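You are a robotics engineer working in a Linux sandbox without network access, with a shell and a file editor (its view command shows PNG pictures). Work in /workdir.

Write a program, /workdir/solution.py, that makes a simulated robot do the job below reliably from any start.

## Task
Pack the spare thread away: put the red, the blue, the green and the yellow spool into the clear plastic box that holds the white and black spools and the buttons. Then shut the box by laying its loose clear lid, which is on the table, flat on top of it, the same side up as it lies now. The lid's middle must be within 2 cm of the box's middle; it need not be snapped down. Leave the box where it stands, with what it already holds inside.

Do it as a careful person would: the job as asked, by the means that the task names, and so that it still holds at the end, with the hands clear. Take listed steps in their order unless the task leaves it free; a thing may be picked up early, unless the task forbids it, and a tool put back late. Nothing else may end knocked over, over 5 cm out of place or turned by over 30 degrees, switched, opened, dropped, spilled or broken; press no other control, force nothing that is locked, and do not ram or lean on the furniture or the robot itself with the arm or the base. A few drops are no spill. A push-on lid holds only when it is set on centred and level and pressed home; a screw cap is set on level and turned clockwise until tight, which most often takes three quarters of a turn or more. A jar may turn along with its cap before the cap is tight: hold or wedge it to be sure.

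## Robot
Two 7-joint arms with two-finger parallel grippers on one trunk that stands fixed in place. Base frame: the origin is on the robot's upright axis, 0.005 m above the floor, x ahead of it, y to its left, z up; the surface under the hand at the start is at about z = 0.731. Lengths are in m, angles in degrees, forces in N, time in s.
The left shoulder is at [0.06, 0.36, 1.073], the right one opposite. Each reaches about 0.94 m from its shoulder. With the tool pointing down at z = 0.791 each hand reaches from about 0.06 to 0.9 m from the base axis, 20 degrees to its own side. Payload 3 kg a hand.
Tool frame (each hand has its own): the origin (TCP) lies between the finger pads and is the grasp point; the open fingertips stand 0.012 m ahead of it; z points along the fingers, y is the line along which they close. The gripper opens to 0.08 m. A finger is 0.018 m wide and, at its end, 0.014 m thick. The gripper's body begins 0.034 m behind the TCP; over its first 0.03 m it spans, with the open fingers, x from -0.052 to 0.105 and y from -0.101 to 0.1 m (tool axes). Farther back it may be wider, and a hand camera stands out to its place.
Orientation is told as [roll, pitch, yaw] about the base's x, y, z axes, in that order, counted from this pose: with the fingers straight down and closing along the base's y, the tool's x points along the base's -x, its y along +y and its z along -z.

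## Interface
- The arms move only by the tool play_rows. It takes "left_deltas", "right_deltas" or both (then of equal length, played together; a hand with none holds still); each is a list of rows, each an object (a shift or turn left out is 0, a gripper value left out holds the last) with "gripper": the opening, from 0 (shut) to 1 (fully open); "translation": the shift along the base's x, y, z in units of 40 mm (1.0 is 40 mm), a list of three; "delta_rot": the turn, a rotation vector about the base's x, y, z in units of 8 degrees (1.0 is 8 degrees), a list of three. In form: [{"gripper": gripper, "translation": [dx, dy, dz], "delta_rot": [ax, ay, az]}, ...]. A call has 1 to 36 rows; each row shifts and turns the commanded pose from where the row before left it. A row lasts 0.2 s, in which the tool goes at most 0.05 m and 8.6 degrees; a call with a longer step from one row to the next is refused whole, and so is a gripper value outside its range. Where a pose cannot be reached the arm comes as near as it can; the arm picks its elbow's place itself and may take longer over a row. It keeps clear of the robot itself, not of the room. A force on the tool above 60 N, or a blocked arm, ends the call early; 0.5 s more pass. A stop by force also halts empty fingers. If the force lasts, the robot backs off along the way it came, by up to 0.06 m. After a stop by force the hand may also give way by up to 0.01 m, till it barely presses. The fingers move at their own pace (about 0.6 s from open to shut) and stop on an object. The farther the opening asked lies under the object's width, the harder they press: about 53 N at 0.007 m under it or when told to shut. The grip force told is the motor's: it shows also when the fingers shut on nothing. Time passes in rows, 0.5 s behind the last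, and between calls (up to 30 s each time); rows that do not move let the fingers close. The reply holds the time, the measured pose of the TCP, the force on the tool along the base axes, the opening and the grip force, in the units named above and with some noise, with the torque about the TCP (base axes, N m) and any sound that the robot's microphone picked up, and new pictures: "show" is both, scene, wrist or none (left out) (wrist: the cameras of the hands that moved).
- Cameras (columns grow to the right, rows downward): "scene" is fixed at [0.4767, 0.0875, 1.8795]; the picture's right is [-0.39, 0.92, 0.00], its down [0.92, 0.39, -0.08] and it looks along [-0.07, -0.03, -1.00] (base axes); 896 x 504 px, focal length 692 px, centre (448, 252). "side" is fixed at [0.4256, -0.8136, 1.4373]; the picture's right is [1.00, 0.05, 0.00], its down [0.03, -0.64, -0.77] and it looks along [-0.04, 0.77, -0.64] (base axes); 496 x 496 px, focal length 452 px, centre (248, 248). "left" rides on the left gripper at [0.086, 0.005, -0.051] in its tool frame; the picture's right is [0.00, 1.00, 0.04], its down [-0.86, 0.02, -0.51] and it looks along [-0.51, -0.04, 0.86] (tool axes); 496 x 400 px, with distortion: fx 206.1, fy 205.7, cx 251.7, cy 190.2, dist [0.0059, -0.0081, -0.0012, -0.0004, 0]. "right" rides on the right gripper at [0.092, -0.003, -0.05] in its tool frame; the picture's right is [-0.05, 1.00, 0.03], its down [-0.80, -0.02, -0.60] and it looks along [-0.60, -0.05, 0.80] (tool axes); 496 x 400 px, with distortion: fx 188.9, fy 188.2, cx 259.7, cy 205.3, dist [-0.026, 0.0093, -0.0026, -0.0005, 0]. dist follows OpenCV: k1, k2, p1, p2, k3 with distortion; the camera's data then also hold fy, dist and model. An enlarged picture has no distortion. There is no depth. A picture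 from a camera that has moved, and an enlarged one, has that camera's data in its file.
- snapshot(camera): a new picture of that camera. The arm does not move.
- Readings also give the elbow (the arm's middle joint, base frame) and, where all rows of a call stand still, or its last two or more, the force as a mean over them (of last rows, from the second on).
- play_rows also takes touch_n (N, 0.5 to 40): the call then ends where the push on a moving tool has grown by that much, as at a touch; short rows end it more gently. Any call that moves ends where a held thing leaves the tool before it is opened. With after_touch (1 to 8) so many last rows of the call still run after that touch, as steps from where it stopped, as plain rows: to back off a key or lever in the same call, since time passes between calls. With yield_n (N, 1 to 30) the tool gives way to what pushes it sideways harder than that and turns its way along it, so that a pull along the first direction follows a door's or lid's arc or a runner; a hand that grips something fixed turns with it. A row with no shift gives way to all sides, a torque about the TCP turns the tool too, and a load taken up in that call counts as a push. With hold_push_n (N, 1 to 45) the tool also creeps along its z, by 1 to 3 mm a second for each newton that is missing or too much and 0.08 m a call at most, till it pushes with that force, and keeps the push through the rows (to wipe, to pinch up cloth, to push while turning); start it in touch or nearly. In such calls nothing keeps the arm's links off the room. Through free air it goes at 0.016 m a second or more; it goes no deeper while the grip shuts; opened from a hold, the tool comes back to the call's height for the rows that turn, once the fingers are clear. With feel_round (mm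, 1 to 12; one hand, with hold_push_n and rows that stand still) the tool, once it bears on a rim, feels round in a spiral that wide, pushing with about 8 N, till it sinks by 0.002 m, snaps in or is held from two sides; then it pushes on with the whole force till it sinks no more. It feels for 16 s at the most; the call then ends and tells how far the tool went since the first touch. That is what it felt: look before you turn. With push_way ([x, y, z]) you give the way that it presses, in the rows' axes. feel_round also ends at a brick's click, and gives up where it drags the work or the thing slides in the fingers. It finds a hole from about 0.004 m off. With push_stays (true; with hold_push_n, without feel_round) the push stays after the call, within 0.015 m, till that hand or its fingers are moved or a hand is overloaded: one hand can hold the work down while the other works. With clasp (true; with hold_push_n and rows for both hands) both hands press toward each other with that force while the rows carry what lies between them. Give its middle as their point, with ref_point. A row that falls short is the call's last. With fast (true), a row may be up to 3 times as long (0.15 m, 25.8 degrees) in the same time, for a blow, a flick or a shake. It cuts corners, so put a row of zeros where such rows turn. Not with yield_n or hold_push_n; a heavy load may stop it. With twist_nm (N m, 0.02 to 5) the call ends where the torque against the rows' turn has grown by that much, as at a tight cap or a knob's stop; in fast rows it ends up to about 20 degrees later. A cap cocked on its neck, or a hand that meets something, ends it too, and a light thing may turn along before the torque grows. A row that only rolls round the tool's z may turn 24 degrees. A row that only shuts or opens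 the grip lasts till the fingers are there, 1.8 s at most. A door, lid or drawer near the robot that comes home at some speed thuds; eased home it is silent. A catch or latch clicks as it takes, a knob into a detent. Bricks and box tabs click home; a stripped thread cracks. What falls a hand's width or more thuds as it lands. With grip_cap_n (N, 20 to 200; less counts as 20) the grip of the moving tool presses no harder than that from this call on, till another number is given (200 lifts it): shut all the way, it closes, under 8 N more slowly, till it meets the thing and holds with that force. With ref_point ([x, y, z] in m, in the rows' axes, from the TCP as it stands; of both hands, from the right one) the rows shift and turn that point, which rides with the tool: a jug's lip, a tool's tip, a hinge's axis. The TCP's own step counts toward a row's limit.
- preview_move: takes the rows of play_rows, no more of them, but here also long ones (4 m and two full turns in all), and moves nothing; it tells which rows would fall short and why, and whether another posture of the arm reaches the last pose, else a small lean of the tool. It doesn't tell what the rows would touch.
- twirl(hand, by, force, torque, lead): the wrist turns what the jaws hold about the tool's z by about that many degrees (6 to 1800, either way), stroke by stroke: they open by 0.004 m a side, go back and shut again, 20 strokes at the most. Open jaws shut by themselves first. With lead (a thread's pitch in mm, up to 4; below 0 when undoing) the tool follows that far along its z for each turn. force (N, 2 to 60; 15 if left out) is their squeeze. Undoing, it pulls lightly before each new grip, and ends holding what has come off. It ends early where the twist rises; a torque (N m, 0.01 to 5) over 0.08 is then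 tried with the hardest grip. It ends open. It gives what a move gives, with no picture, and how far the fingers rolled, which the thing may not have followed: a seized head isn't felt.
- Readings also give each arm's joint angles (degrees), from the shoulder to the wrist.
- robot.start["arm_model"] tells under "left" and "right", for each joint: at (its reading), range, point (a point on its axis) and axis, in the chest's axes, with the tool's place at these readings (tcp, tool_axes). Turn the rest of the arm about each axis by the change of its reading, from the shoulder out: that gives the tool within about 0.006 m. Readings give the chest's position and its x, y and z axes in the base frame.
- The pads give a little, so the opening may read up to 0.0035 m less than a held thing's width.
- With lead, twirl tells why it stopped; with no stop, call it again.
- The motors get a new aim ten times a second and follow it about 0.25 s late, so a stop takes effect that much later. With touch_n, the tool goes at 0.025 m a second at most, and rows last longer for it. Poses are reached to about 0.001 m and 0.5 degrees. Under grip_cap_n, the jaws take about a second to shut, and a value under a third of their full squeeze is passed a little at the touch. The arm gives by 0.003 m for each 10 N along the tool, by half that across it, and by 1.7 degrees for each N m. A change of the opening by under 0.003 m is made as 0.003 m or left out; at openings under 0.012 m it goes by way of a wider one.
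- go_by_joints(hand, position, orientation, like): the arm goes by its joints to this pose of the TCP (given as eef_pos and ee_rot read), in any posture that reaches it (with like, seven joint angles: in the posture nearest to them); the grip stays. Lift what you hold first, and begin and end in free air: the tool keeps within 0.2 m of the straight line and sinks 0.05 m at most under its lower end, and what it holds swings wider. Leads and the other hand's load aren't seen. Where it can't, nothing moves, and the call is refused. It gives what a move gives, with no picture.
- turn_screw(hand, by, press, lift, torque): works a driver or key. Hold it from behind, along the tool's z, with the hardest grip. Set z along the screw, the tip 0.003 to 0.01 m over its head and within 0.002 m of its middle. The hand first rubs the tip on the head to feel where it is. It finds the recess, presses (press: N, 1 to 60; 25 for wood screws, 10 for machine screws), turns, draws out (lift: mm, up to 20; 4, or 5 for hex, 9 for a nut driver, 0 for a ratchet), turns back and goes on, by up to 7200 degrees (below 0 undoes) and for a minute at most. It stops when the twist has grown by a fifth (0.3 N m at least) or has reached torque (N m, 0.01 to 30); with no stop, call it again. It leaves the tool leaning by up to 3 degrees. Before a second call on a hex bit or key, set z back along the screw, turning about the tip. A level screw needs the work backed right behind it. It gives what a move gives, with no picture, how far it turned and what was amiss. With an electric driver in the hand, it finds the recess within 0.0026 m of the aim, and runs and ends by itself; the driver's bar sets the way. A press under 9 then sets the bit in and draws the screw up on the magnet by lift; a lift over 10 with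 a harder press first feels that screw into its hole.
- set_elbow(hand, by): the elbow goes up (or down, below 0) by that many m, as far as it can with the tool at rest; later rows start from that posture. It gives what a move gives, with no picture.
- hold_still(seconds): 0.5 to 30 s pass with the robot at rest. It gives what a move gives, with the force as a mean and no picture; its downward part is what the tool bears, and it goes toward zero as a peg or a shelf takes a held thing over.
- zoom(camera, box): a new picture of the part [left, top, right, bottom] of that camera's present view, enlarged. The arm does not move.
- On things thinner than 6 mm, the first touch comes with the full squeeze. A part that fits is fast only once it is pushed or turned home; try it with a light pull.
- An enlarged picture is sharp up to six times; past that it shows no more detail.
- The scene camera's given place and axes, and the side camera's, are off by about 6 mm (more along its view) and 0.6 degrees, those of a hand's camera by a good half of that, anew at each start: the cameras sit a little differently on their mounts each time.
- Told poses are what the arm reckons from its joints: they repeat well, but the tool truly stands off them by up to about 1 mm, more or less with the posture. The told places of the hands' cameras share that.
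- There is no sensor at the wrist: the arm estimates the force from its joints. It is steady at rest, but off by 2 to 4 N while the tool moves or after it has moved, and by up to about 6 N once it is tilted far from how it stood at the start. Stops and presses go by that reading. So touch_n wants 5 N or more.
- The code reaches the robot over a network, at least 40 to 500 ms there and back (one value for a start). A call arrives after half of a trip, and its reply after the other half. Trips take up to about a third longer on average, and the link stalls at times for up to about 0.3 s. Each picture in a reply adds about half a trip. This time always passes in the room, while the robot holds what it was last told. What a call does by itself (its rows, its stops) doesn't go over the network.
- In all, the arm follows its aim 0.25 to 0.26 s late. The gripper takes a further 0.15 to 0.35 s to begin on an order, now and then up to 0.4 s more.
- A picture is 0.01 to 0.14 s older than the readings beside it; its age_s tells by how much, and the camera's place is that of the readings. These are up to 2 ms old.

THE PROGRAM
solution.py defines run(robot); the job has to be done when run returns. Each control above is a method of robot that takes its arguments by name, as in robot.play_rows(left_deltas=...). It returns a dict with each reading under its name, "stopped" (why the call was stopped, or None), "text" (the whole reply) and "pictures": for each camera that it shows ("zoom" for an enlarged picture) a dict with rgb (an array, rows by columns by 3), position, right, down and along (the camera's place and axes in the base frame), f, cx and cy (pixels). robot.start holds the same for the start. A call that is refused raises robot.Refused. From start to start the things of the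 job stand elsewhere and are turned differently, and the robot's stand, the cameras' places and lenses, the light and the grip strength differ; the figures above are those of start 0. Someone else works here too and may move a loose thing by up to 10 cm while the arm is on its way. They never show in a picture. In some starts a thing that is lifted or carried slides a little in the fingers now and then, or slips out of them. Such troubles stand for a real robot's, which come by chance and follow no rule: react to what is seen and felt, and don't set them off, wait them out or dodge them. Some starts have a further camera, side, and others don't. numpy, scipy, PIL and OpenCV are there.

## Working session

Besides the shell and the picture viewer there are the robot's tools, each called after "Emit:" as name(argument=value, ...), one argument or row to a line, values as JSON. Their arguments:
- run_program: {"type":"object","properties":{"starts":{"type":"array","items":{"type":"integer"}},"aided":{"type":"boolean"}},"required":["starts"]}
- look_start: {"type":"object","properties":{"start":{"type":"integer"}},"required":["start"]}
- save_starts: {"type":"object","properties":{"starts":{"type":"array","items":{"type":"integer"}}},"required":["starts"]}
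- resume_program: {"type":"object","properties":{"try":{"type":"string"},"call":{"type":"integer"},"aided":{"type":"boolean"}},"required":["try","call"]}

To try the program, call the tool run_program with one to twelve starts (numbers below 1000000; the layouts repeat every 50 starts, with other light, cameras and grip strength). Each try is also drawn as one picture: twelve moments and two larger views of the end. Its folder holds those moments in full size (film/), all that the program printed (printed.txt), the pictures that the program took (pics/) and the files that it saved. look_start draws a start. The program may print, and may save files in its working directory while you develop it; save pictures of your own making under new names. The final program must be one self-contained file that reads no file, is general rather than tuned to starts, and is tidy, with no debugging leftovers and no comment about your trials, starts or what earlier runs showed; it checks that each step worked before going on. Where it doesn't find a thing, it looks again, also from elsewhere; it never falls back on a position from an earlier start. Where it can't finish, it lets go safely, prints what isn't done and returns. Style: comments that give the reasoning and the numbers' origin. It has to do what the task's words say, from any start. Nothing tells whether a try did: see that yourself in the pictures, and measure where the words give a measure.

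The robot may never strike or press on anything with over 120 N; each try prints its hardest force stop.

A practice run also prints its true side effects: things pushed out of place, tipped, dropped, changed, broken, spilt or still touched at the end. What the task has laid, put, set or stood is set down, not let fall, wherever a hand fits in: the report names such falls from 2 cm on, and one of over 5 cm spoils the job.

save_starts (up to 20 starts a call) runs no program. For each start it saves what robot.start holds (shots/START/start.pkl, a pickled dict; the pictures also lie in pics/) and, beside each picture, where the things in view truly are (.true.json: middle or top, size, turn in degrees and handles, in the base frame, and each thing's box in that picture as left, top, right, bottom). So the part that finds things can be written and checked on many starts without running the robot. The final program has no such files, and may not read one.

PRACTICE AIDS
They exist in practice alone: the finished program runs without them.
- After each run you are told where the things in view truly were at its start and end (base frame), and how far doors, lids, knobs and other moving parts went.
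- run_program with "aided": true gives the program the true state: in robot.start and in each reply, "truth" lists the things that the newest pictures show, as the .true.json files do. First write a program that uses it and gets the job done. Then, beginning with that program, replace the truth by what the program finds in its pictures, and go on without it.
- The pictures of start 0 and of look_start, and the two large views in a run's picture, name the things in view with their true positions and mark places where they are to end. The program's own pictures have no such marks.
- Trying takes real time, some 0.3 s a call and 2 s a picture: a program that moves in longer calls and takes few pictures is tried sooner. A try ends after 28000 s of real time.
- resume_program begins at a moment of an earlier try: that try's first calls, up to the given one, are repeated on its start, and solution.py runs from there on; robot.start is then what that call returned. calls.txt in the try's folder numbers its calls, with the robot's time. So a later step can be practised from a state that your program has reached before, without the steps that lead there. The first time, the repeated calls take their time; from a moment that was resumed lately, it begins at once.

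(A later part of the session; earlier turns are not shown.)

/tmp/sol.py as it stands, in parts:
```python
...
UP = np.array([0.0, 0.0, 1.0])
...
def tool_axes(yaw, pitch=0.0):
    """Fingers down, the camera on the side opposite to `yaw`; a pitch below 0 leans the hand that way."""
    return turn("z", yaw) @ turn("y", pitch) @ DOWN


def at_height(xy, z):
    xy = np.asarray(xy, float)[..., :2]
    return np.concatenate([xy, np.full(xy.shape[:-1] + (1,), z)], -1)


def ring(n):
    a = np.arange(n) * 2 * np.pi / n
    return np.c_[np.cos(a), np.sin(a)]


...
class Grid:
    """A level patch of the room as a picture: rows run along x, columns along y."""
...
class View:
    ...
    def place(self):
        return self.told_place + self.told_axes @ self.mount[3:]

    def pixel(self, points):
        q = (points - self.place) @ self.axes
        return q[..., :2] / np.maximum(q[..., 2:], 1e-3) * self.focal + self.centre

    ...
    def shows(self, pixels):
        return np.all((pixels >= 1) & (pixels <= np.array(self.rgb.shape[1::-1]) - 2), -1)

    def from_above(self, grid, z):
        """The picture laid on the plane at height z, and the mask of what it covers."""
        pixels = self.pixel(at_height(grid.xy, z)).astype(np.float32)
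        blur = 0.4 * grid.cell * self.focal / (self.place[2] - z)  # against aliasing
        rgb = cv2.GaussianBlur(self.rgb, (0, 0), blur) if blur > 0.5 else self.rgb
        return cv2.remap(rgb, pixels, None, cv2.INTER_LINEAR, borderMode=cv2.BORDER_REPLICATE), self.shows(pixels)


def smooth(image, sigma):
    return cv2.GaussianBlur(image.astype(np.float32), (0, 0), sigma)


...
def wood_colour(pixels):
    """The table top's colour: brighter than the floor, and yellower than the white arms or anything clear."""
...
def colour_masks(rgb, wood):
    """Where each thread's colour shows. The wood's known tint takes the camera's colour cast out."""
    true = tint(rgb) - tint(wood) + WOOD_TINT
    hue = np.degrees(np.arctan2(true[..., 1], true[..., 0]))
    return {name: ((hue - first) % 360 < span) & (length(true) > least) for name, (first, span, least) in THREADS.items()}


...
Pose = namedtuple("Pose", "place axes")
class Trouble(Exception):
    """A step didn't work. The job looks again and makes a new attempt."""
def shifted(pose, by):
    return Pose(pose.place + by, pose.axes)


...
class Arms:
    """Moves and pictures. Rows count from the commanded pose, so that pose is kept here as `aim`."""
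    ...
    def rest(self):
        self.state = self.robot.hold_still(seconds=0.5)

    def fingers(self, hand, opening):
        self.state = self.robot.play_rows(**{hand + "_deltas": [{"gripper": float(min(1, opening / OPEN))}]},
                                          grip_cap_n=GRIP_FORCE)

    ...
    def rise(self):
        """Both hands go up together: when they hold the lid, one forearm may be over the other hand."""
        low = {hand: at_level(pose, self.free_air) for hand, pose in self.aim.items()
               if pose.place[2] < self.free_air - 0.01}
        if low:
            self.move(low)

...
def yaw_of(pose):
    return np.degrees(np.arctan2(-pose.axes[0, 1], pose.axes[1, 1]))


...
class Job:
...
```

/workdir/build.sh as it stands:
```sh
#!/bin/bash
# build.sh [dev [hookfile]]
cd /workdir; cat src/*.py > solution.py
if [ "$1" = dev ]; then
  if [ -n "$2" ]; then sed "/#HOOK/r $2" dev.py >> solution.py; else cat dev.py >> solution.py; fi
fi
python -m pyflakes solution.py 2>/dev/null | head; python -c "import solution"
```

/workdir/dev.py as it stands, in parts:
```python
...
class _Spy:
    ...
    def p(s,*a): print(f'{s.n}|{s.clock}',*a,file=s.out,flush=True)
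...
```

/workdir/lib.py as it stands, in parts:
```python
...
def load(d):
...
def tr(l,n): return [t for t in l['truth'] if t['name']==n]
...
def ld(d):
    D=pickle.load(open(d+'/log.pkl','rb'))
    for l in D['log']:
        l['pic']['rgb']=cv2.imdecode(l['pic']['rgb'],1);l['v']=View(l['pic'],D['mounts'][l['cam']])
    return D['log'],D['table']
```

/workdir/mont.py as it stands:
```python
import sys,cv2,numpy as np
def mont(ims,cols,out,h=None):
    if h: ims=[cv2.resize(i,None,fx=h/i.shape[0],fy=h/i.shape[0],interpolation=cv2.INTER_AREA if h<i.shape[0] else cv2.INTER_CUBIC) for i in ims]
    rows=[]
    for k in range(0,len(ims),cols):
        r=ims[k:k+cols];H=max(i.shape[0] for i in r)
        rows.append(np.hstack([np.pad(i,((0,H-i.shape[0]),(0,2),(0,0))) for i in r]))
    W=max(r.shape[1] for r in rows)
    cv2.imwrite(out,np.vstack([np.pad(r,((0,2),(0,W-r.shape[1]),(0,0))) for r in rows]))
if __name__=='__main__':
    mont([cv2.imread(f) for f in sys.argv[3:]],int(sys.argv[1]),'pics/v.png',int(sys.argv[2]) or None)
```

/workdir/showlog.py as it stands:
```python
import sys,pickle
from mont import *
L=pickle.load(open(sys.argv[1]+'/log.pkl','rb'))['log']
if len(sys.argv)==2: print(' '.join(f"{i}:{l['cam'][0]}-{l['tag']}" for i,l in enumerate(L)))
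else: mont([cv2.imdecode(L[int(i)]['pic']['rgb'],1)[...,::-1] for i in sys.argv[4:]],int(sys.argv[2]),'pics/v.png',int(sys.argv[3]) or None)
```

Emit:
run_program(
  starts=[65,69,70,77],
  aided=true,
)

```text
start 65: the program ran to its end; ended at 397 s after 219 calls; force stops 0; side effects: spool was dropped, not set down; thread spool was let fall 8 cm into its place; picture: runs/017_start65/film.png
truly, at the start (base frame, m): thread spool middle [0.481, 0.364, 0.757], turned 55.0 degrees; clear sewing box middle [0.533, 0.152, 0.768], turned 37.0 degrees; thread spool middle [0.65, 0.371, 0.757], turned -49.0 degrees; thread spool middle [0.557, 0.493, 0.757], turned 111.0 degrees; thread spool middle [0.5, 0.433, 0.757], turned -142.0 degrees; sewing box lid middle [0.427, -0.329, 0.736], turned -96.0 degrees; thread spool middle [0.522, 0.102, 0.761], turned 37.0 degrees; thread spool middle [0.521, 0.167, 0.761], turned 37.0 degrees; coat button middle [0.584, 0.155, 0.738], turned 37.0 degrees; coat button middle [0.558, 0.189, 0.738], turned 37.0 degrees; coat button middle [0.61, 0.174, 0.738], turned 37.0 degrees; coat button middle [0.584, 0.208, 0.738], turned 37.0 degrees; star screwdriver middle [0.763, 0.066, 0.737], turned -5.0 degrees; cross-head screwdriver middle [0.775, 0.036, 0.737], turned 5.0 degrees; flat screwdriver middle [0.766, 0.093, 0.737], turned -2.0 degrees; cleaning brush middle [0.796, -0.03, 0.74], turned 12.0 degrees
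truly, at the end (base frame, m): thread spool middle [0.484, 0.134, 0.761], turned 105.0 degrees; clear sewing box middle [0.533, 0.152, 0.768], turned 37.0 degrees; thread spool middle [0.488, 0.083, 0.747], turned -138.0 degrees; thread spool middle [0.533, 0.21, 0.761], turned 82.0 degrees; thread spool middle [0.554, 0.15, 0.761], turned -122.0 degrees; sewing box lid middle [0.427, -0.329, 0.736], turned -96.0 degrees
truly, parts that move: multimeter dial turns from 0 (shut) to 100 (open) degrees: 0 at the start, 0 to 0 on the way, 0 at the end
Looking again: test drop
Looking again: test drop
Looking again: test drop

start 69: the program ran to its end; ended at 415 s after 244 calls; force stops 0; side effects: spool was dropped, not set down; thread spool was let fall 9 cm into its place; picture: runs/017_start69/film.png
truly, at the start (base frame, m): thread spool middle [0.42, 0.422, 0.746], turned -173.0 degrees; clear sewing box middle [0.453, 0.14, 0.76], turned -130.0 degrees; thread spool middle [0.499, 0.355, 0.746], turned -17.0 degrees; thread spool middle [0.559, 0.358, 0.746], turned 171.0 degrees; thread spool middle [0.578, 0.435, 0.746], turned -62.0 degrees; sewing box lid middle [0.4, -0.291, 0.728], turned -90.0 degrees; lid middle [0.854, -0.001, 0.837], turned -97.0 degrees; small steel dish middle [0.717, -0.006, 0.737], turned -104.0 degrees; cleaning brush middle [0.719, 0.065, 0.732], turned -1.0 degrees; cross-head screwdriver middle [0.691, 0.108, 0.729], turned -2.0 degrees; black test lead plug middle [0.672, -0.22, 0.76], turned -90.0 degrees; thread spool middle [0.467, 0.127, 0.75], turned -130.0 degrees; black test lead middle [0.723, -0.133, 0.73]; star screwdriver middle [0.692, 0.135, 0.729], turned 1.0 degrees; isopropyl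 alcohol bottle middle [0.854, -0.001, 0.783], turned -97.0 degrees; flat screwdriver middle [0.692, 0.162, 0.729], turned 4.0 degrees
truly, at the end (base frame, m): thread spool middle [0.494, 0.174, 0.75], turned -114.0 degrees; clear sewing box middle [0.453, 0.14, 0.76], turned -130.0 degrees; thread spool middle [0.408, 0.096, 0.74], turned -28.0 degrees; thread spool middle [0.437, 0.152, 0.75], turned 141.0 degrees; thread spool middle [0.515, 0.146, 0.75], turned -62.0 degrees; sewing box lid middle [0.4, -0.291, 0.728], turned -90.0 degrees
truly, parts that move: kitchen scale tare button slides from 0 (shut) to 2 (open) mm: -0 at the start, -0 to -0 on the way, -0 at the end; multimeter dial turns from 0 (shut) to 100 (open) degrees: 0 at the start, 0 to 0 on the way, 0 at the end; soldering station switch turns from 0 (shut) to 16 (open) degrees: -0 at the start, -0 to -0 on the way, -0 at the end; heat dial turns from 0 (shut) to 100 (open) degrees: 0 at the start, 0 to 0 on the way, 0 at the end
Looking again: test drop
Looking again: test drop
Looking again: the blue spool isn't where it was seen
Looking again: test drop

start 70: the program ran to its end; ended at 391 s after 219 calls; force stops 0; side effects: spool was dropped, not set down; thread spool was let fall 9 cm into its place; picture: runs/017_start70/film.png
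truly, at the start (base frame, m): thread spool middle [0.612, 0.476, 0.751], turned 84.0 degrees; clear sewing box middle [0.509, 0.012, 0.765], turned 84.0 degrees; thread spool middle [0.536, 0.39, 0.751], turned 56.0 degrees; thread spool middle [0.474, 0.482, 0.751], turned -11.0 degrees; thread spool middle [0.528, 0.448, 0.751], turned -140.0 degrees; sewing box lid middle [0.436, -0.302, 0.733], turned -92.0 degrees; thread spool middle [0.539, -0.03, 0.755], turned 84.0 degrees; small steel dish middle [0.717, -0.051, 0.742], turned -98.0 degrees; cleaning brush middle [0.733, 0.025, 0.737], turned 2.0 degrees; lid middle [0.921, -0.046, 0.843], turned -69.0 degrees; cross-head screwdriver middle [0.722, 0.076, 0.734], turned -13.0 degrees; thread spool middle [0.49, 0.014, 0.755], turned 84.0 degrees; coat button middle [0.543, 0.052, 0.734], turned 84.0 degrees; coat button middle [0.546, 0.083, 0.734], turned 84.0 degrees; star screwdriver middle [0.74, 0.12, 0.734], turned -1.0 degrees; black test lead middle [0.765, -0.153, 0.734]
truly, at the end (base frame, m): thread spool middle [0.556, 0.031, 0.755], turned 83.0 degrees; clear sewing box middle [0.51, 0.011, 0.765], turned 84.0 degrees; thread spool middle [0.522, 0.028, 0.755], turned -26.0 degrees; thread spool middle [0.494, -0.062, 0.755], turned -60.0 degrees; thread spool middle [0.492, -0.026, 0.755], turned -160.0 degrees; sewing box lid middle [0.436, -0.302, 0.733], turned -92.0 degrees
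truly, parts that move: multimeter dial turns from 0 (shut) to 100 (open) degrees: 0 at the start, 0 to 0 on the way, 0 at the end; kitchen scale tare button slides from 0 (shut) to 2 (open) mm: -0 at the start, -0 to -0 on the way, -0 at the end
Looking again: test drop
Looking again: test drop
Looking again: test drop

start 77: the program ran to its end; ended at 486 s after 219 calls; force stops 0; side effects: spool was dropped, not set down; thread spool was let fall 9 cm into its place; picture: runs/017_start77/film.png
truly, at the start (base frame, m): thread spool middle [0.606, 0.316, 0.733], turned -176.0 degrees; clear sewing box middle [0.554, 0.025, 0.744], turned 99.0 degrees; thread spool middle [0.475, 0.214, 0.733], turned -129.0 degrees; thread spool middle [0.428, 0.262, 0.733], turned -39.0 degrees; thread spool middle [0.568, 0.533, 0.733], turned -56.0 degrees; sewing box lid middle [0.462, -0.26, 0.713], turned -87.0 degrees; thread spool middle [0.536, 0.022, 0.737], turned 99.0 degrees; thread spool middle [0.592, -0.007, 0.737], turned 99.0 degrees; coat button middle [0.534, 0.064, 0.714], turned 99.0 degrees; coat button middle [0.529, 0.094, 0.714], turned 99.0 degrees; coat button middle [0.575, 0.07, 0.714], turned 99.0 degrees; coat button middle [0.57, 0.101, 0.714], turned 99.0 degrees; small steel dish middle [0.728, 0.015, 0.722], turned -70.0 degrees; cleaning brush middle [0.733, 0.084, 0.717], turned 3.0 degrees; black test lead plug middle [0.723, -0.176, 0.744], turned -87.0 degrees; cross-head screwdriver middle [0.73, 0.127, 0.714], turned -9.0 degrees
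truly, at the end (base frame, m): thread spool middle [0.545, -0.011, 0.737], turned -177.0 degrees; clear sewing box middle [0.555, 0.024, 0.744], turned 99.0 degrees; thread spool middle [0.562, -0.045, 0.737], turned -157.0 degrees; thread spool middle [0.564, 0.042, 0.737], turned -89.0 degrees; thread spool middle [0.552, 0.081, 0.737], turned -84.0 degrees; sewing box lid middle [0.462, -0.26, 0.713], turned -87.0 degrees
truly, parts that move: multimeter dial turns from 0 (shut) to 100 (open) degrees: 0 at the start, 0 to 0 on the way, 0 at the end
Looking again: test drop
Looking again: test drop
Looking again: test drop
```

```bash
cd /workdir && for s in 65 69 70 77; do echo == $s; grep -E "DROP|note_spools|best_grip|feel|best_spot" runs/017_start$s/log.txt | grep -E -A4 "L[0-9]|DROP" | cut -c1-150 | head -34;  grep inspect_box runs/017_start$s/log.txt | tail -1 | cut -c1-260; done
```

```text
== 65
66|112.9 DROPPED 0.25
78|136.4 [24] note_spools r(0.482,0.314)e0 y(0.501,0.433)e1 g(0.558,0.493)e1 b(0.651,0.372)e1
79|136.4 [25] note_spools 
79|136.4 [25] best_grip r(0.482,0.314)e0 left [0.482, 0.314, 0.769] -50 -1.0 clear 0.032 [0.35, -43.81]
85|146.2 [26] note_spools r(0.482,0.313)e1
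--
123|216.7 DROPPED 0.45
135|240.3 [36] note_spools y(0.523,0.315)e0 g(0.558,0.493)e1 b(0.651,0.372)e1
136|240.3 [37] note_spools 
136|240.3 [37] best_grip y(0.523,0.315)e0 left [0.523, 0.315, 0.769] -55 -1.0 clear 0.013 [0.39, -49.47]
142|250.4 [38] note_spools y(0.524,0.314)e1
--
208|372.9 DROPPED 1.0
218|390.8 [52] inspect_box True ('err', [-1.6, 0.3, -0.1, -1.3]) r(0.484,0.134)e0 -(0.521,0.168)e1 -(0.522,0.102)e0 g(0.533,0.211)e1 y(0.554,0.151)e1 bL135(0.489,0.082)e2 0.0483 [0.05] 2270 [[0.732, 0.804]]
== 69
66|108.1 DROPPED 0.25
78|130.2 [24] note_spools r(0.438,0.370)e1 b(0.499,0.354)e1 g(0.559,0.357)e1 y(0.579,0.434)e1
79|130.2 [25] note_spools 
79|130.2 [25] best_grip r(0.438,0.370)e1 left [0.438, 0.37, 0.761] -45 -1.0 clear 0.033 [0.31, -46.52]
85|138.8 [26] note_spools r(0.437,0.371)e0
--
123|207.7 DROPPED 0.45
135|230.6 [36] note_spools g(0.559,0.357)e1 y(0.579,0.434)e1 bL70(0.496,0.292)e4
136|230.6 [37] note_spools bL70(0.496,0.292)e4
136|230.6 [37] best_grip g(0.559,0.357)e1 left [0.559, 0.357, 0.761] -45 -1.0 clear 0.025 [0.42, -44.61]
142|239.6 [38] note_spools g(0.559,0.357)e1
145|242.4 [39] note_spools g(0.559,0.358)e0
147|251.3 [39] feel l [0.2, -0.2, -0.8] [0.4, 0.9, 0.1] 0.0451
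--
216|362.1 [53] note_spools bL70(0.496,0.292)e4
217|362.1 [54] note_spools bL70(0.496,0.292)e4
217|362.1 [54] best_grip bL70(0.496,0.292)e4 left [0.497, 0.295, 0.741] 70 -0.82 clear 0.017 [0.42, 58.7]
223|371.2 [55] note_spools bL70(0.496,0.292)e4
226|373.8 [56] note_spools bL70(0.496,0.294)e5
228|382.7 [56] feel l [-0.1, 0.1, -0.8] [1.5, 0.1, 1.4] 0.0451
230|385.4 [56] best_spot [0.411, 0.101, 0.765] 10 own,wall,fing,litter [0.022, 0.012, 0.016, -0.01]
233|392.1 DROPPED 1.0
243|409.0 [59] inspect_box True ('err', [0.1, -0.1, -0.5, -0.8]) g(0.438,0.151)e1 -(0.452,0.189)e2 -(0.467,0.127)e0 r(0.494,0.173)e1 y(0.515,0.144)e2 bL65(0.407,0.096)e1 0.0454 [0.045] 2231 [[0.724, 0.795]]
== 70
66|111.2 DROPPED 0.25
78|134.5 [24] note_spools g(0.481,0.356)e2 y(0.530,0.448)e2 b(0.537,0.390)e1 r(0.614,0.476)e2
79|134.5 [25] note_spools 
79|134.5 [25] best_grip g(0.481,0.356)e2 left [0.481, 0.356, 0.767] -50 -1.0 clear 0.012 [0.35, -49.49]
85|143.6 [26] note_spools g(0.480,0.356)e1 b(0.537,0.389)e1
--
123|212.1 DROPPED 0.45
135|235.2 [36] note_spools y(0.530,0.448)e2 b(0.534,0.233)e1 r(0.614,0.476)e2
136|235.2 [37] note_spools b(0.534,0.233)e1
136|235.2 [37] best_grip b(0.534,0.233)e1 left [0.534, 0.233, 0.767] -60 -1.0 clear 0.018 [0.41, -45.03]
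142|244.8 [38] note_spools b(0.534,0.233)e1
--
208|367.1 DROPPED 1.0
218|384.4 [52] inspect_box True ('err', [0.9, -0.5, -0.4, 0.8]) y(0.493,-0.027)e1 -(0.492,0.012)e2 g(0.495,-0.062)e1 b(0.523,0.028)e1 -(0.540,-0.031)e1 r(0.557,0.030)e2 0.0455 [0.045] 2303 [[0.729, 0.801]]
== 77
66|140.7 DROPPED 0.25
78|168.3 [24] note_spools g(0.429,0.262)e1 b(0.493,0.156)e1 y(0.568,0.532)e1 r(0.606,0.315)e1
79|168.3 [25] note_spools b(0.493,0.156)e1
79|168.3 [25] best_grip b(0.493,0.156)e1 left [0.493, 0.156, 0.749] -70 -1.0 clear 0.012 [0.41, -44.72]
85|181.4 [26] note_spools b(0.492,0.156)e0
--
123|267.8 DROPPED 0.45
135|296.1 [36] note_spools g(0.482,0.175)e1 y(0.568,0.532)e1 r(0.606,0.315)e1
136|296.1 [37] note_spools g(0.482,0.175)e1
136|296.1 [37] best_grip g(0.482,0.175)e1 left [0.482, 0.175, 0.749] -70 -1.0 clear 0.012 [0.39, -46.26]
142|308.9 [38] note_spools g(0.481,0.175)e1
--
208|457.6 DROPPED 1.0
218|478.9 [52] inspect_box True ('err', [-0.0, 0.3, 0.4, -0.3]) -(0.537,0.020)e1 r(0.545,-0.011)e0 y(0.552,0.081)e0 b(0.562,-0.045)e0 g(0.564,0.042)e0 -(0.593,-0.007)e0 0.0483 [0.048] 2372 [[0.709, 0.779]]
```

```bash
cd /workdir && grep -E "note_spools|best_grip" runs/017_start69/log.txt | tail -14 | cut -c1-150; python showlog.py runs/017_start69 3 480 50 51 52 55 56 58
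```

```text
142|239.6 [38] note_spools g(0.559,0.357)e1
145|242.4 [39] note_spools g(0.559,0.358)e0
164|278.9 [42] best_grip y(0.579,0.434)e1 left [0.579, 0.434, 0.761] -35 -1.0 clear 0.075 [0.45, -43.1]
170|287.6 [43] note_spools y(0.579,0.435)e1
173|290.4 [44] note_spools y(0.578,0.435)e0 b(0.639,0.465)e68
192|325.9 [47] best_grip b(0.639,0.465)e228 left [0.639, 0.465, 0.761] -35 -1.0 clear 0.162 [0.51, -45.25]
198|334.5 [48] note_spools b(0.661,0.457)e237
198|334.5 [48] best_grip b(0.661,0.457)e237 left [0.661, 0.457, 0.761] -35 -1.0 clear 0.168 [0.53, -44.17]
205|340.4 [49] note_spools 
216|362.1 [53] note_spools bL70(0.496,0.292)e4
217|362.1 [54] note_spools bL70(0.496,0.292)e4
217|362.1 [54] best_grip bL70(0.496,0.292)e4 left [0.497, 0.295, 0.741] 70 -0.82 clear 0.017 [0.42, 58.7]
223|371.2 [55] note_spools bL70(0.496,0.292)e4
226|373.8 [56] note_spools bL70(0.496,0.294)e5
```

View /workdir/pics/v.png

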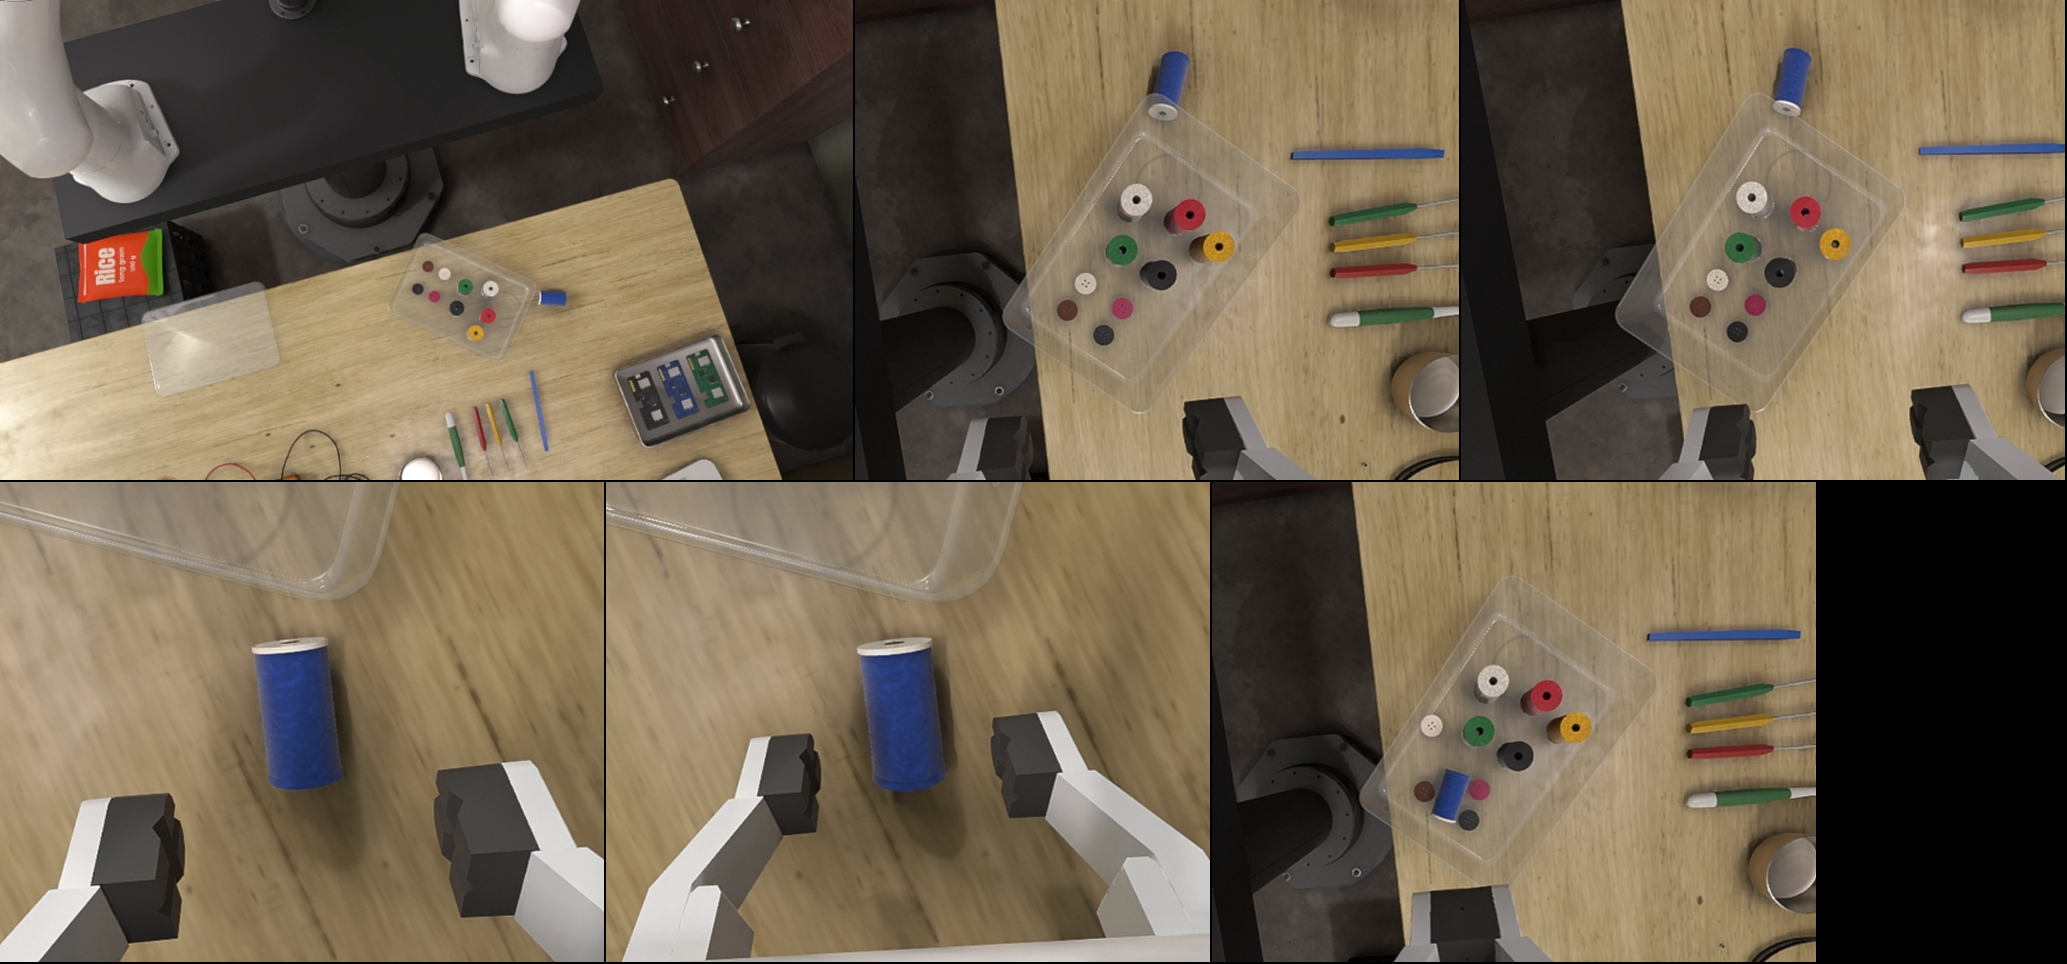

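```bash
cd /workdir && cat > hook_tip.py <<'E'
    Job.close_box=lambda j:None
    _mv=Arms.move;K=dict(n=0,m=0)
    def mv(a,goals,*r,**k):
        j=J['j']
        if j.held and _sys._getframe(1).f_code.co_name=='pack' and j.tried[-1].axis is None and K['n']<4:
            h,g=j.held;K['n']+=1
            sgn=1 if np.cos(np.radians(yaw_of(g)))>0 else -1
            _mv(a,{h:shifted(g,.02*UP)})
            _mv(a,{h:Pose(g.place+.01*UP,tool_axes(yaw_of(g),28))})
            a.fingers(h,.07);a.rest();a.rise();a.fingers(h,0);spy.p('TIPPED')
            raise Trouble('test tip')
        return _mv(a,goals,*r,**k)
    Arms.move=mv
E
./build.sh dev hook_tip.py
```

```text
(no output)
```

Emit:
run_program(
  starts=[66,76,74],
  aided=true,
)

```text
start 66: the program ran to its end; ended at 530 s after 297 calls; force stops 0; side effects: none; picture: runs/018_start66/film.png
truly, at the start (base frame, m): thread spool middle [0.433, 0.125, 0.717], turned 12.0 degrees; clear sewing box middle [0.545, 0.117, 0.728], turned -96.0 degrees; thread spool middle [0.643, 0.396, 0.717], turned 179.0 degrees; thread spool middle [0.461, 0.362, 0.717], turned -15.0 degrees; thread spool middle [0.472, 0.464, 0.717], turned -152.0 degrees; sewing box lid middle [0.399, -0.332, 0.698], turned -96.0 degrees; coat button middle [0.51, 0.048, 0.699], turned -96.0 degrees; coat button middle [0.513, 0.079, 0.699], turned -96.0 degrees; coat button middle [0.552, 0.044, 0.699], turned -96.0 degrees; thread spool middle [0.563, 0.115, 0.721], turned -96.0 degrees; coat button middle [0.555, 0.074, 0.699], turned -96.0 degrees; thread spool middle [0.517, 0.157, 0.721], turned -96.0 degrees
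truly, at the end (base frame, m): thread spool middle [0.558, 0.17, 0.708], turned 45.0 degrees; clear sewing box middle [0.545, 0.117, 0.728], turned -96.0 degrees; thread spool middle [0.511, 0.112, 0.708], turned -122.0 degrees; thread spool middle [0.531, 0.067, 0.708], turned 14.0 degrees; thread spool middle [0.567, 0.08, 0.708], turned -128.0 degrees; sewing box lid middle [0.399, -0.332, 0.698], turned -96.0 degrees
truly, parts that move: multimeter dial turns from 0 (shut) to 100 (open) degrees: 0 at the start, 0 to 0 on the way, 0 at the end; soldering station switch turns from 0 (shut) to 16 (open) degrees: -0 at the start, -0 to -0 on the way, -0 at the end; kitchen scale tare button slides from 0 (shut) to 2 (open) mm: -0 at the start, -0 to -0 on the way, -0 at the end
Looking again: test tip
Looking again: test tip
Looking again: test tip
Looking again: test tip

start 76: the program ran to its end; ended at 851 s after 446 calls; force stops 0; side effects: thread spool was let fall 2 cm into its place; picture: runs/018_start76/film.png
truly, at the start (base frame, m): thread spool middle [0.571, 0.144, 0.824], turned 127.0 degrees; clear sewing box middle [0.519, -0.011, 0.838], turned 154.0 degrees; thread spool middle [0.427, 0.165, 0.824], turned -95.0 degrees; thread spool middle [0.5, 0.267, 0.824], turned -75.0 degrees; thread spool middle [0.488, 0.371, 0.824], turned 118.0 degrees; sewing box lid middle [0.419, -0.437, 0.803], turned -95.0 degrees; thread spool middle [0.51, -0.03, 0.828], turned 154.0 degrees; thread spool middle [0.573, 0.004, 0.828], turned 154.0 degrees; coat button middle [0.46, 0.054, 0.804], turned 154.0 degrees; black test lead plug middle [0.724, -0.382, 0.838], turned -95.0 degrees; coat button middle [0.491, 0.038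, 0.804], turned 154.0 degrees; coat button middle [0.47, -0.004, 0.804], turned 154.0 degrees; red test lead plug middle [0.721, -0.416, 0.838], turned -95.0 degrees; coat button middle [0.439, 0.011, 0.804], turned 154.0 degrees; cleaning brush middle [0.792, -0.095, 0.807], turned -10.0 degrees; black test lead middle [0.794, -0.284, 0.804]
truly, at the end (base frame, m): thread spool middle [0.53, 0.022, 0.815], turned 131.0 degrees; clear sewing box middle [0.521, -0.013, 0.838], turned 154.0 degrees; thread spool middle [0.57, -0.054, 0.828], turned -82.0 degrees; thread spool middle [0.464, 0.033, 0.816], turned -173.0 degrees; thread spool middle [0.497, 0.359, 0.81], turned 34.0 degrees; sewing box lid middle [0.419, -0.437, 0.803], turned -95.0 degrees; pen middle [0.159, 0.976, 1.003], turned -5.0 degrees; repair ticket middle [0.013, 0.989, 0.998], turned -5.0 degrees
truly, parts that move: multimeter dial turns from 0 (shut) to 100 (open) degrees: 0 at the start, 0 to 0 on the way, 0 at the end; soldering station switch turns from 0 (shut) to 16 (open) degrees: -0 at the start, -0 to -0 on the way, -0 at the end
Looking again: test tip
Looking again: test tip
Looking again: test tip
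Looking again: test tip
Looking again: the yellow spool isn't where it was seen
Looking again: the yellow spool isn't where it was seen
Looking again: the yellow spool isn't where it was seen
Looking again: the yellow spool isn't where it was seen
Looking again: the yellow spool isn't where it was seen
Looking again: the yellow spool isn't where it was seen
Not done: these spools aren't in the box: yellow. The box is still open.

start 74: the program ran to its end; ended at 714 s after 403 calls; force stops 0; side effects: spool on the floor; spool on the floor; picture: runs/018_start74/film.png
truly, at the start (base frame, m): thread spool middle [0.425, 0.402, 0.73], turned 120.0 degrees; clear sewing box middle [0.591, 0.22, 0.742], turned -98.0 degrees; thread spool middle [0.422, 0.246, 0.73], turned -82.0 degrees; thread spool middle [0.569, 0.469, 0.73], turned 156.0 degrees; thread spool middle [0.444, 0.494, 0.73], turned -68.0 degrees; sewing box lid middle [0.456, -0.273, 0.711], turned -91.0 degrees; lid middle [0.863, -0.012, 0.819], turned -98.0 degrees; coat button middle [0.595, 0.145, 0.712], turned -98.0 degrees; cleaning brush middle [0.74, 0.048, 0.715], turned 13.0 degrees; coat button middle [0.553, 0.151, 0.712], turned -98.0 degrees; coat button middle [0.599, 0.175, 0.712], turned -98.0 degrees; thread spool middle [0.61, 0.217, 0.734], turned -98.0 degrees; cross-head screwdriver middle [0.747, 0.109, 0.712], turned -3.0 degrees; coat button middle [0.557, 0.181, 0.712], turned -98.0 degrees; small steel dish middle [0.779, -0.018, 0.72], turned -91.0 degrees; star screwdriver middle [0.745, 0.146, 0.712], turned 0.0 degrees
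truly, at the end (base frame, m): thread spool middle [0.306, 0.295, 0.002], turned -65.0 degrees; clear sewing box middle [0.591, 0.219, 0.742], turned -98.0 degrees; thread spool middle [0.214, 0.266, 0.002], turned -99.0 degrees; thread spool middle [0.581, 0.457, 0.719], turned -121.0 degrees; thread spool middle [0.604, 0.287, 0.734], turned -144.0 degrees; sewing box lid middle [0.456, -0.273, 0.711], turned -91.0 degrees
truly, parts that move: multimeter dial turns from 0 (shut) to 100 (open) degrees: 0 at the start, 0 to 0 on the way, 0 at the end; soldering station switch turns from 0 (shut) to 16 (open) degrees: -0 at the start, -0 to -0 on the way, -0 at the end
Looking again: test tip
Looking again: test tip
Looking again: test tip
Looking again: test tip
Looking again: the green spool isn't where it was seen
Looking again: the green spool isn't where it was seen
Looking again: the green spool isn't where it was seen
Looking again: the green spool isn't where it was seen
Looking again: the green spool isn't where it was seen
Looking again: the green spool isn't where it was seen
Not done: these spools aren't in the box: red, blue, green. The box is still open.
```

```bash
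cd /workdir && for s in 66 76 74; do echo == $s; sed -n '/TIPPED/h;/TIPPED/!H;${x;p}' runs/018_start$s/log.txt | grep -E "note_spools .|best_grip|feel|best_spot" | sed 's/own,wall,fing,litter//;s/^[0-9|.]* //' | cut -c1-130 | head -30; done
```

```text
== 66
[45] note_spools rL145(0.420,0.138)e3 bL145(0.660,0.388)e1 gL130(0.472,0.346)e1 yL150(0.486,0.454)e1
[46] note_spools rL145(0.420,0.138)e3
[46] best_grip rL145(0.420,0.138)e3 right [0.417, 0.14, 0.71] 145 -0.82 clear 0.01 [0.57, -71.69]
[47] note_spools rL145(0.422,0.136)e1
[48] note_spools rL145(0.420,0.138)e3
[48] feel r [-0.2, 0.1, -0.5] [-1.3, 3.0, 3.8] 0.0456
[48] best_spot [0.565, 0.162, 0.732] 135  [0.011, 0.014, 0.01, 0.008]
[49] feel r [-0.1, -0.1, 1.3] [-0.6, 1.7, 2.5] 0.0197
[52] note_spools bL145(0.660,0.388)e1 gL130(0.472,0.346)e1 yL150(0.486,0.454)e1
[53] best_grip bL145(0.660,0.388)e1 left [0.66, 0.388, 0.711] -35 -1.0 clear 0.053 [0.54, -37.67]
[54] note_spools bL150(0.666,0.386)e7
[55] note_spools bL140(0.666,0.384)e8
[55] feel l [0.1, -0.2, -0.3] [0.1, -0.3, 0.5] 0.0454
[55] best_spot [0.517, 0.108, 0.732] -35  [0.01, 0.013, 0.008, -0.003]
[56] feel l [0.3, 0.2, -1.1] [-0.5, -0.1, 1.4] 0.0196
[59] note_spools gL130(0.472,0.346)e1 yL150(0.486,0.454)e1
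[60] best_grip gL130(0.472,0.346)e1 left [0.472, 0.346, 0.711] -50 -1.0 clear 0.016 [0.36, -48.05]
[61] note_spools gL125(0.474,0.342)e5
[62] note_spools gL130(0.478,0.340)e9
[62] feel l [-0.3, -0.5, -0.7] [1.3, 0.1, 0.1] 0.0456
[62] best_spot [0.532, 0.057, 0.732] -70  [0.01, 0.012, 0.025, -0.012]
[63] feel l [0.4, 0.2, -0.5] [1.9, -0.2, 1.8] 0.0196
[66] note_spools yL150(0.486,0.454)e1
[67] best_grip yL150(0.486,0.454)e1 left [0.486, 0.454, 0.711] -30 -1.0 clear 0.118 [0.38, -42.44]
[68] note_spools yL155(0.494,0.452)e8
[69] note_spools yL160(0.496,0.450)e10
[69] feel l [-0.3, -0.1, -0.8] [0.3, 1.2, -0.3] 0.0456
[69] best_spot [0.571, 0.066, 0.732] -30  [0.005, 0.009, 0.002, -0.012]
[70] feel l [0.1, 0.4, -0.4] [-0.5, 0.8, 0.5] 0.0196
== 76
[45] note_spools b(0.423,0.184)e0 rL70(0.562,0.130)e1 gL110(0.504,0.252)e1
[46] note_spools b(0.423,0.184)e0 rL70(0.562,0.130)e1 gL110(0.504,0.252)e1
[46] best_grip b(0.423,0.184)e0 left [0.423, 0.184, 0.843] -70 -1.0 clear 0.029 [0.32, -44.19]
[47] note_spools b(0.422,0.186)e2
[48] note_spools b(0.422,0.186)e3
[48] feel l [0.1, 0.1, -1.0] [-0.5, 0.0, 0.0] 0.0475
[48] best_spot [0.569, -0.051, 0.847] -60  [0.028, 0.022, 0.02, 0.028]
[49] feel l [0.4, -0.4, 1.6] [-0.1, 1.1, -0.3] 0.0224
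[52] note_spools rL70(0.562,0.130)e1 gL110(0.504,0.254)e3
[53] note_spools rL70(0.562,0.130)e1 gL110(0.504,0.252)e1
[53] best_grip rL70(0.562,0.130)e1 left [0.562, 0.13, 0.818] -110 -1.0 clear 0.007 [0.47, -85.38]
[54] note_spools rL70(0.560,0.126)e6
[55] note_spools rL75(0.560,0.124)e8
[55] feel l [0.1, 0.1, -0.7] [-1.2, 1.2, -0.3] 0.0475
[55] best_spot [0.524, 0.018, 0.847] -140  [0.01, 0.023, 0.008, -0.003]
[56] feel l [0.5, -0.2, -1.2] [-0.7, 0.5, -0.7] 0.022
[59] note_spools gL110(0.504,0.254)e3
[60] note_spools gL110(0.504,0.252)e1
[60] best_grip gL110(0.504,0.252)e1 left [0.504, 0.252, 0.818] -70 -1.0 clear 0.065 [0.37, -56.33]
[61] note_spools gL120(0.506,0.246)e5
[62] note_spools gL120(0.508,0.244)e8
[62] feel l [0.4, -0.5, -0.8] [-1.5, -0.5, 0.4] 0.0479
[62] best_spot [0.466, 0.024, 0.847] -70  [0.01, 0.013, 0.008, -0.011]
[63] feel l [0.7, 0.3, -1.1] [-0.9, 0.1, -0.1] 0.022
[69] note_spools yL130(0.500,0.358)e3
[69] best_grip yL130(0.500,0.358)e3 left [0.5, 0.358, 0.818] -50 -1.0 clear 0.145 [0.36, -49.74]
[70] note_spools yL130(0.502,0.356)e6
[78] note_spools yL130(0.500,0.358)e3
[79] note_spools yL130(0.496,0.362)e3
[81] note_spools yL90(0.710,-0.396)e370 yL80(0.296,-0.542)e554
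== 74
[45] note_spools y(0.428,0.501)e0 gL145(0.580,0.458)e1
[46] best_grip y(0.428,0.501)e0 left [0.428, 0.501, 0.743] -25 -1.0 clear 0.081 [0.33, -45.97]
[47] note_spools y(0.427,0.502)e1
[48] note_spools y(0.427,0.502)e1
[48] feel l [0.1, -0.1, -1.2] [0.9, -0.4, 2.1] 0.0454
[48] best_spot [0.603, 0.289, 0.747] -105  [0.024, 0.019, 0.014, 0.022]
[49] feel l [0.4, -0.4, 1.7] [0.3, -1.0, 0.9] 0.0246
[52] note_spools gL145(0.580,0.458)e1
[53] best_grip gL145(0.580,0.458)e1 left [0.58, 0.458, 0.725] -35 -1.0 clear 0.019 [0.46, -45.67]
[54] note_spools gL145(0.588,0.452)e9
[54] best_grip gL145(0.588,0.452)e9 left [0.588, 0.452, 0.725] -35 -1.0 clear 0.014 [0.47, -44.88]
[55] note_spools gL145(0.588,0.452)e9
[60] note_spools gL145(0.580,0.458)e1
[63] note_spools gL145(0.582,0.456)e1
[66] best_grip gL145(0.582,0.456)e1 left [0.582, 0.456, 0.725] -35 -1.0 clear 0.017 [0.46, -45.42]
[67] note_spools gL145(0.588,0.452)e9
[72] note_spools gL145(0.580,0.458)e1
[75] note_spools gL145(0.582,0.456)e1
[78] best_grip gL145(0.582,0.456)e1 left [0.582, 0.456, 0.725] -35 -1.0 clear 0.017 [0.46, -45.42]
[79] note_spools gL145(0.588,0.452)e9
[84] note_spools gL145(0.580,0.458)e1
[87] note_spools gL145(0.582,0.456)e1
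[90] best_grip gL145(0.582,0.456)e1 left [0.582, 0.456, 0.725] -35 -1.0 clear 0.017 [0.46, -45.42]
[91] note_spools gL145(0.588,0.452)e9
[96] note_spools gL145(0.580,0.458)e1
[99] note_spools gL145(0.582,0.456)e1
[102] best_grip gL145(0.582,0.456)e1 left [0.582, 0.456, 0.725] -35 -1.0 clear 0.017 [0.46, -45.42]
[103] note_spools gL145(0.588,0.452)e9
[108] note_spools gL145(0.580,0.458)e1
[111] note_spools gL145(0.582,0.456)e1
```

```bash
cd /workdir && cat > t27.py <<'E'
from lib import *
out=[]
for d in sorted(glob.glob('runs/01[78]*')):
    L,z=ld(d);seen=set()
    for i,l in enumerate(L):
        for t in tr(l,'thread spool'):
            if t.get('tilt',0)>60 and t['centre'][2]>.5 and l['tag']!='find_box':
                key=(tuple(np.round(t['centre'],2)),tuple(l['v'].place.round(2)),round(l['v'].focal,-1))
                if key in seen: continue
                seen.add(key);out.append((d[9:],i,l['cam'],l['tag'],l['v'],z,t))
print(len(out),out[0][-1])
for o in out:o[4].rgb=o[4].rgb.astype(np.uint8)
pickle.dump(out,open('/tmp/lying.pkl','wb'))
E
python t27.py; cat > t28.py <<'E'
from lib import *
ims=[]
for k,(d,i,cam,tag,v,z,t) in enumerate(pickle.load(open('/tmp/lying.pkl','rb'))):
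    v.rgb=v.rgb.astype(np.float32)
    rgb,cov=v.from_above(Grid(t['centre'],.13,.001),t['centre'][2]);M=colour_masks(smooth(rgb,.8),wood_colour(rgb[cov]))
    im=np.ascontiguousarray(cv2.resize((rgb*cov[...,None])[85:176,85:176].astype(np.uint8)[...,::-1],(120,120)))
    for m in M.values():
        cv2.drawContours(im,cv2.findContours(cv2.resize(m[85:176,85:176].astype(np.uint8),(120,120)),1,1)[0],-1,(255,255,0),1)
    cv2.putText(im,f'{k}{cam[0]}',(2,12),0,.4,(255,255,255),1);ims.append(im)
mont(ims,14,'pics/v.png',None)
E
python t28.py
```

```text
220 {'name': 'thread spool', 'centre': [0.488, 0.083, 0.747], 'size': [0.023, 0.023, 0.05], 'yaw': -138.0, 'tilt': 90, 'foot_top_z': [0.734, 0.76]}Traceback (most recent call last):
  File "/workdir/t28.py", line 5, in <module>
    rgb,cov=v.from_above(Grid(t['centre'],.13,.001),t['centre'][2]);M=colour_masks(smooth(rgb,.8),wood_colour(rgb[cov]))
                                                                                                  ~~~~~~~~~~~^^^^^^^^^^
  File "/tmp/sol.py", line 213, in wood_colour
    pixels = pixels[pixels.mean(-1) >= 0.55 * np.percentile(pixels.mean(-1), 80)]
                                              ~~~~~~~~~~~~~^^^^^^^^^^^^^^^^^^^^^
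    return _quantile_unchecked(
        a, q, axis, out, overwrite_input, method, keepdims, weights)
    return _ureduce(a,
                    func=_quantile_ureduce_func,
    ...<5 lines>...
                    overwrite_input=overwrite_input,
                    method=method)
    r = func(a, **kwargs)
    result = _quantile(arr,
                       quantiles=q,
    ...<2 lines>...
                       out=out,
                       weights=wgt)
    slices_having_nans = np.isnan(arr[-1, ...])
                                  ~~~^^^^^^^^^
IndexError: index -1 is out of bounds for axis 0 with size 0
```

View /workdir/pics/v.png

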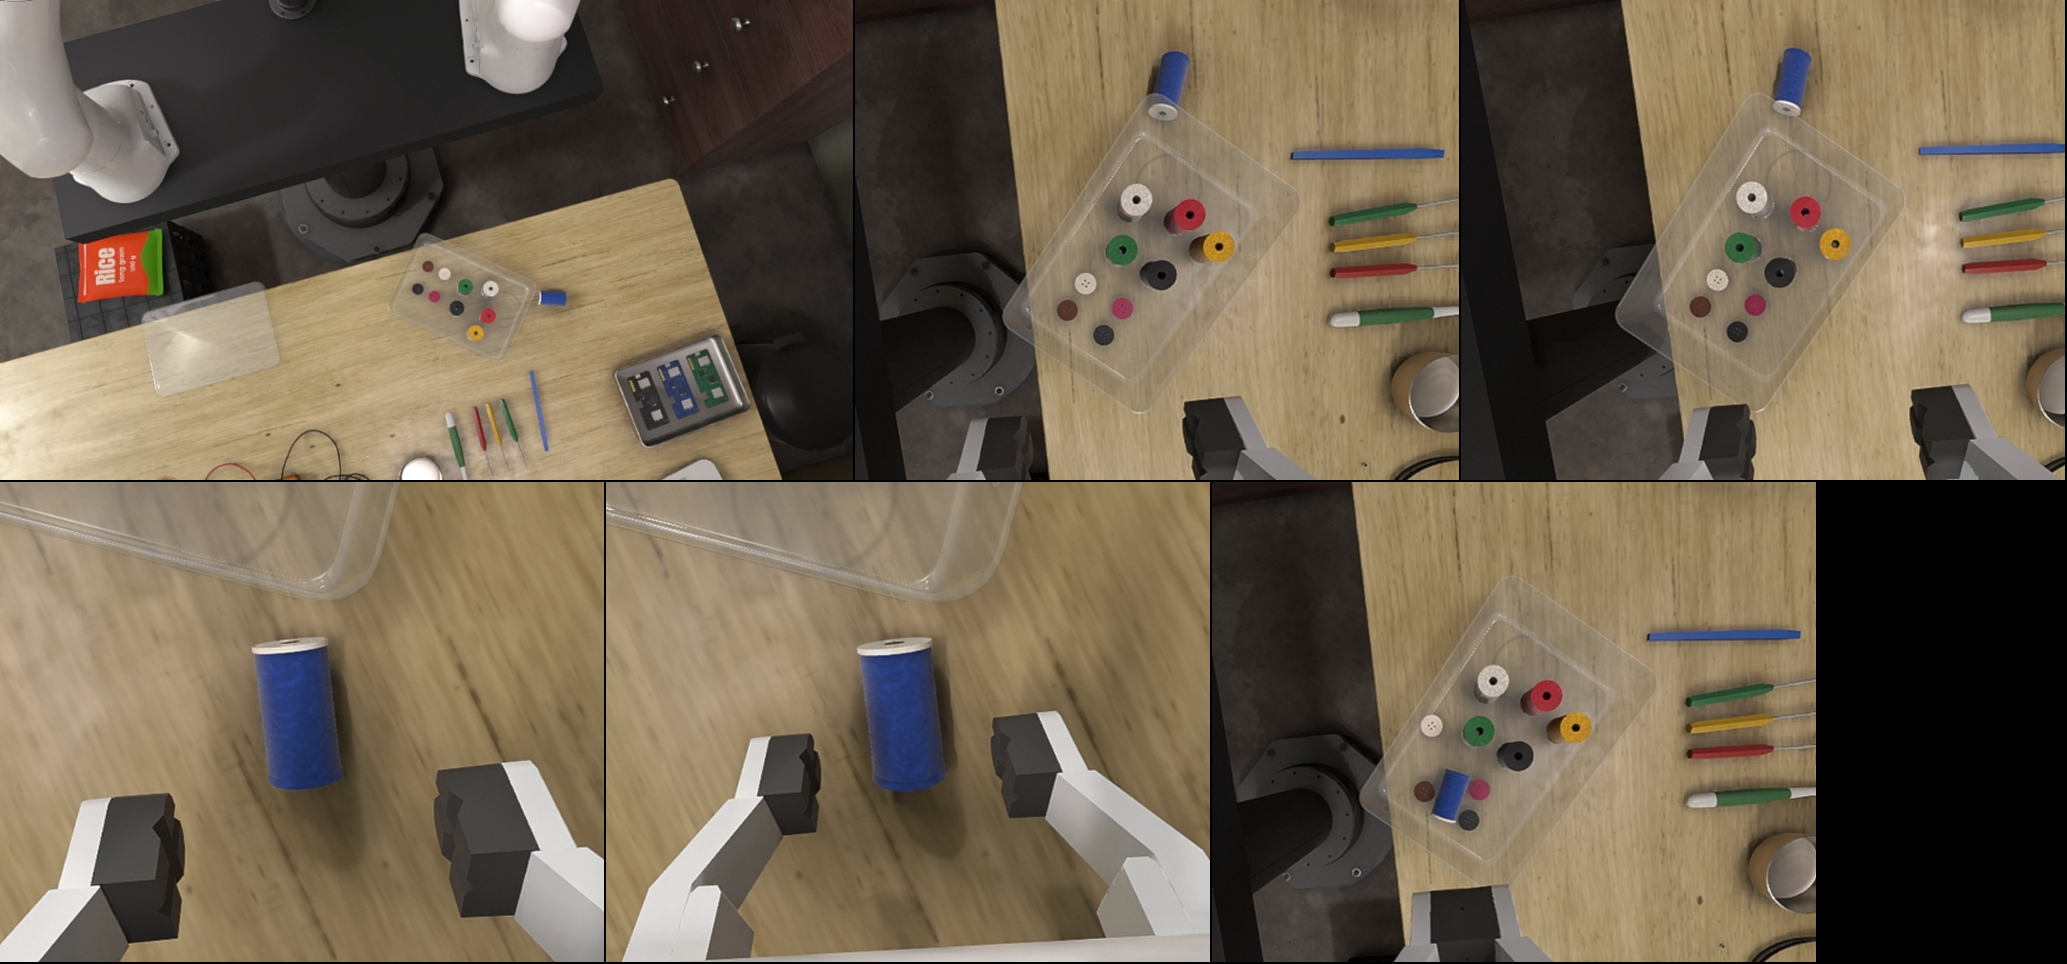

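```bash
cd /workdir && python - <<'E'
from lib import *
O=pickle.load(open('/tmp/lying.pkl','rb'))
O=[o for o in O if o[4].shows(o[4].pixel(o[6]['centre']+at_height(.035*ring(8),0))).all()]
pickle.dump(O,open('/tmp/lying.pkl','wb'));print(len(O))
E
python t28.py
```

```text
89
```

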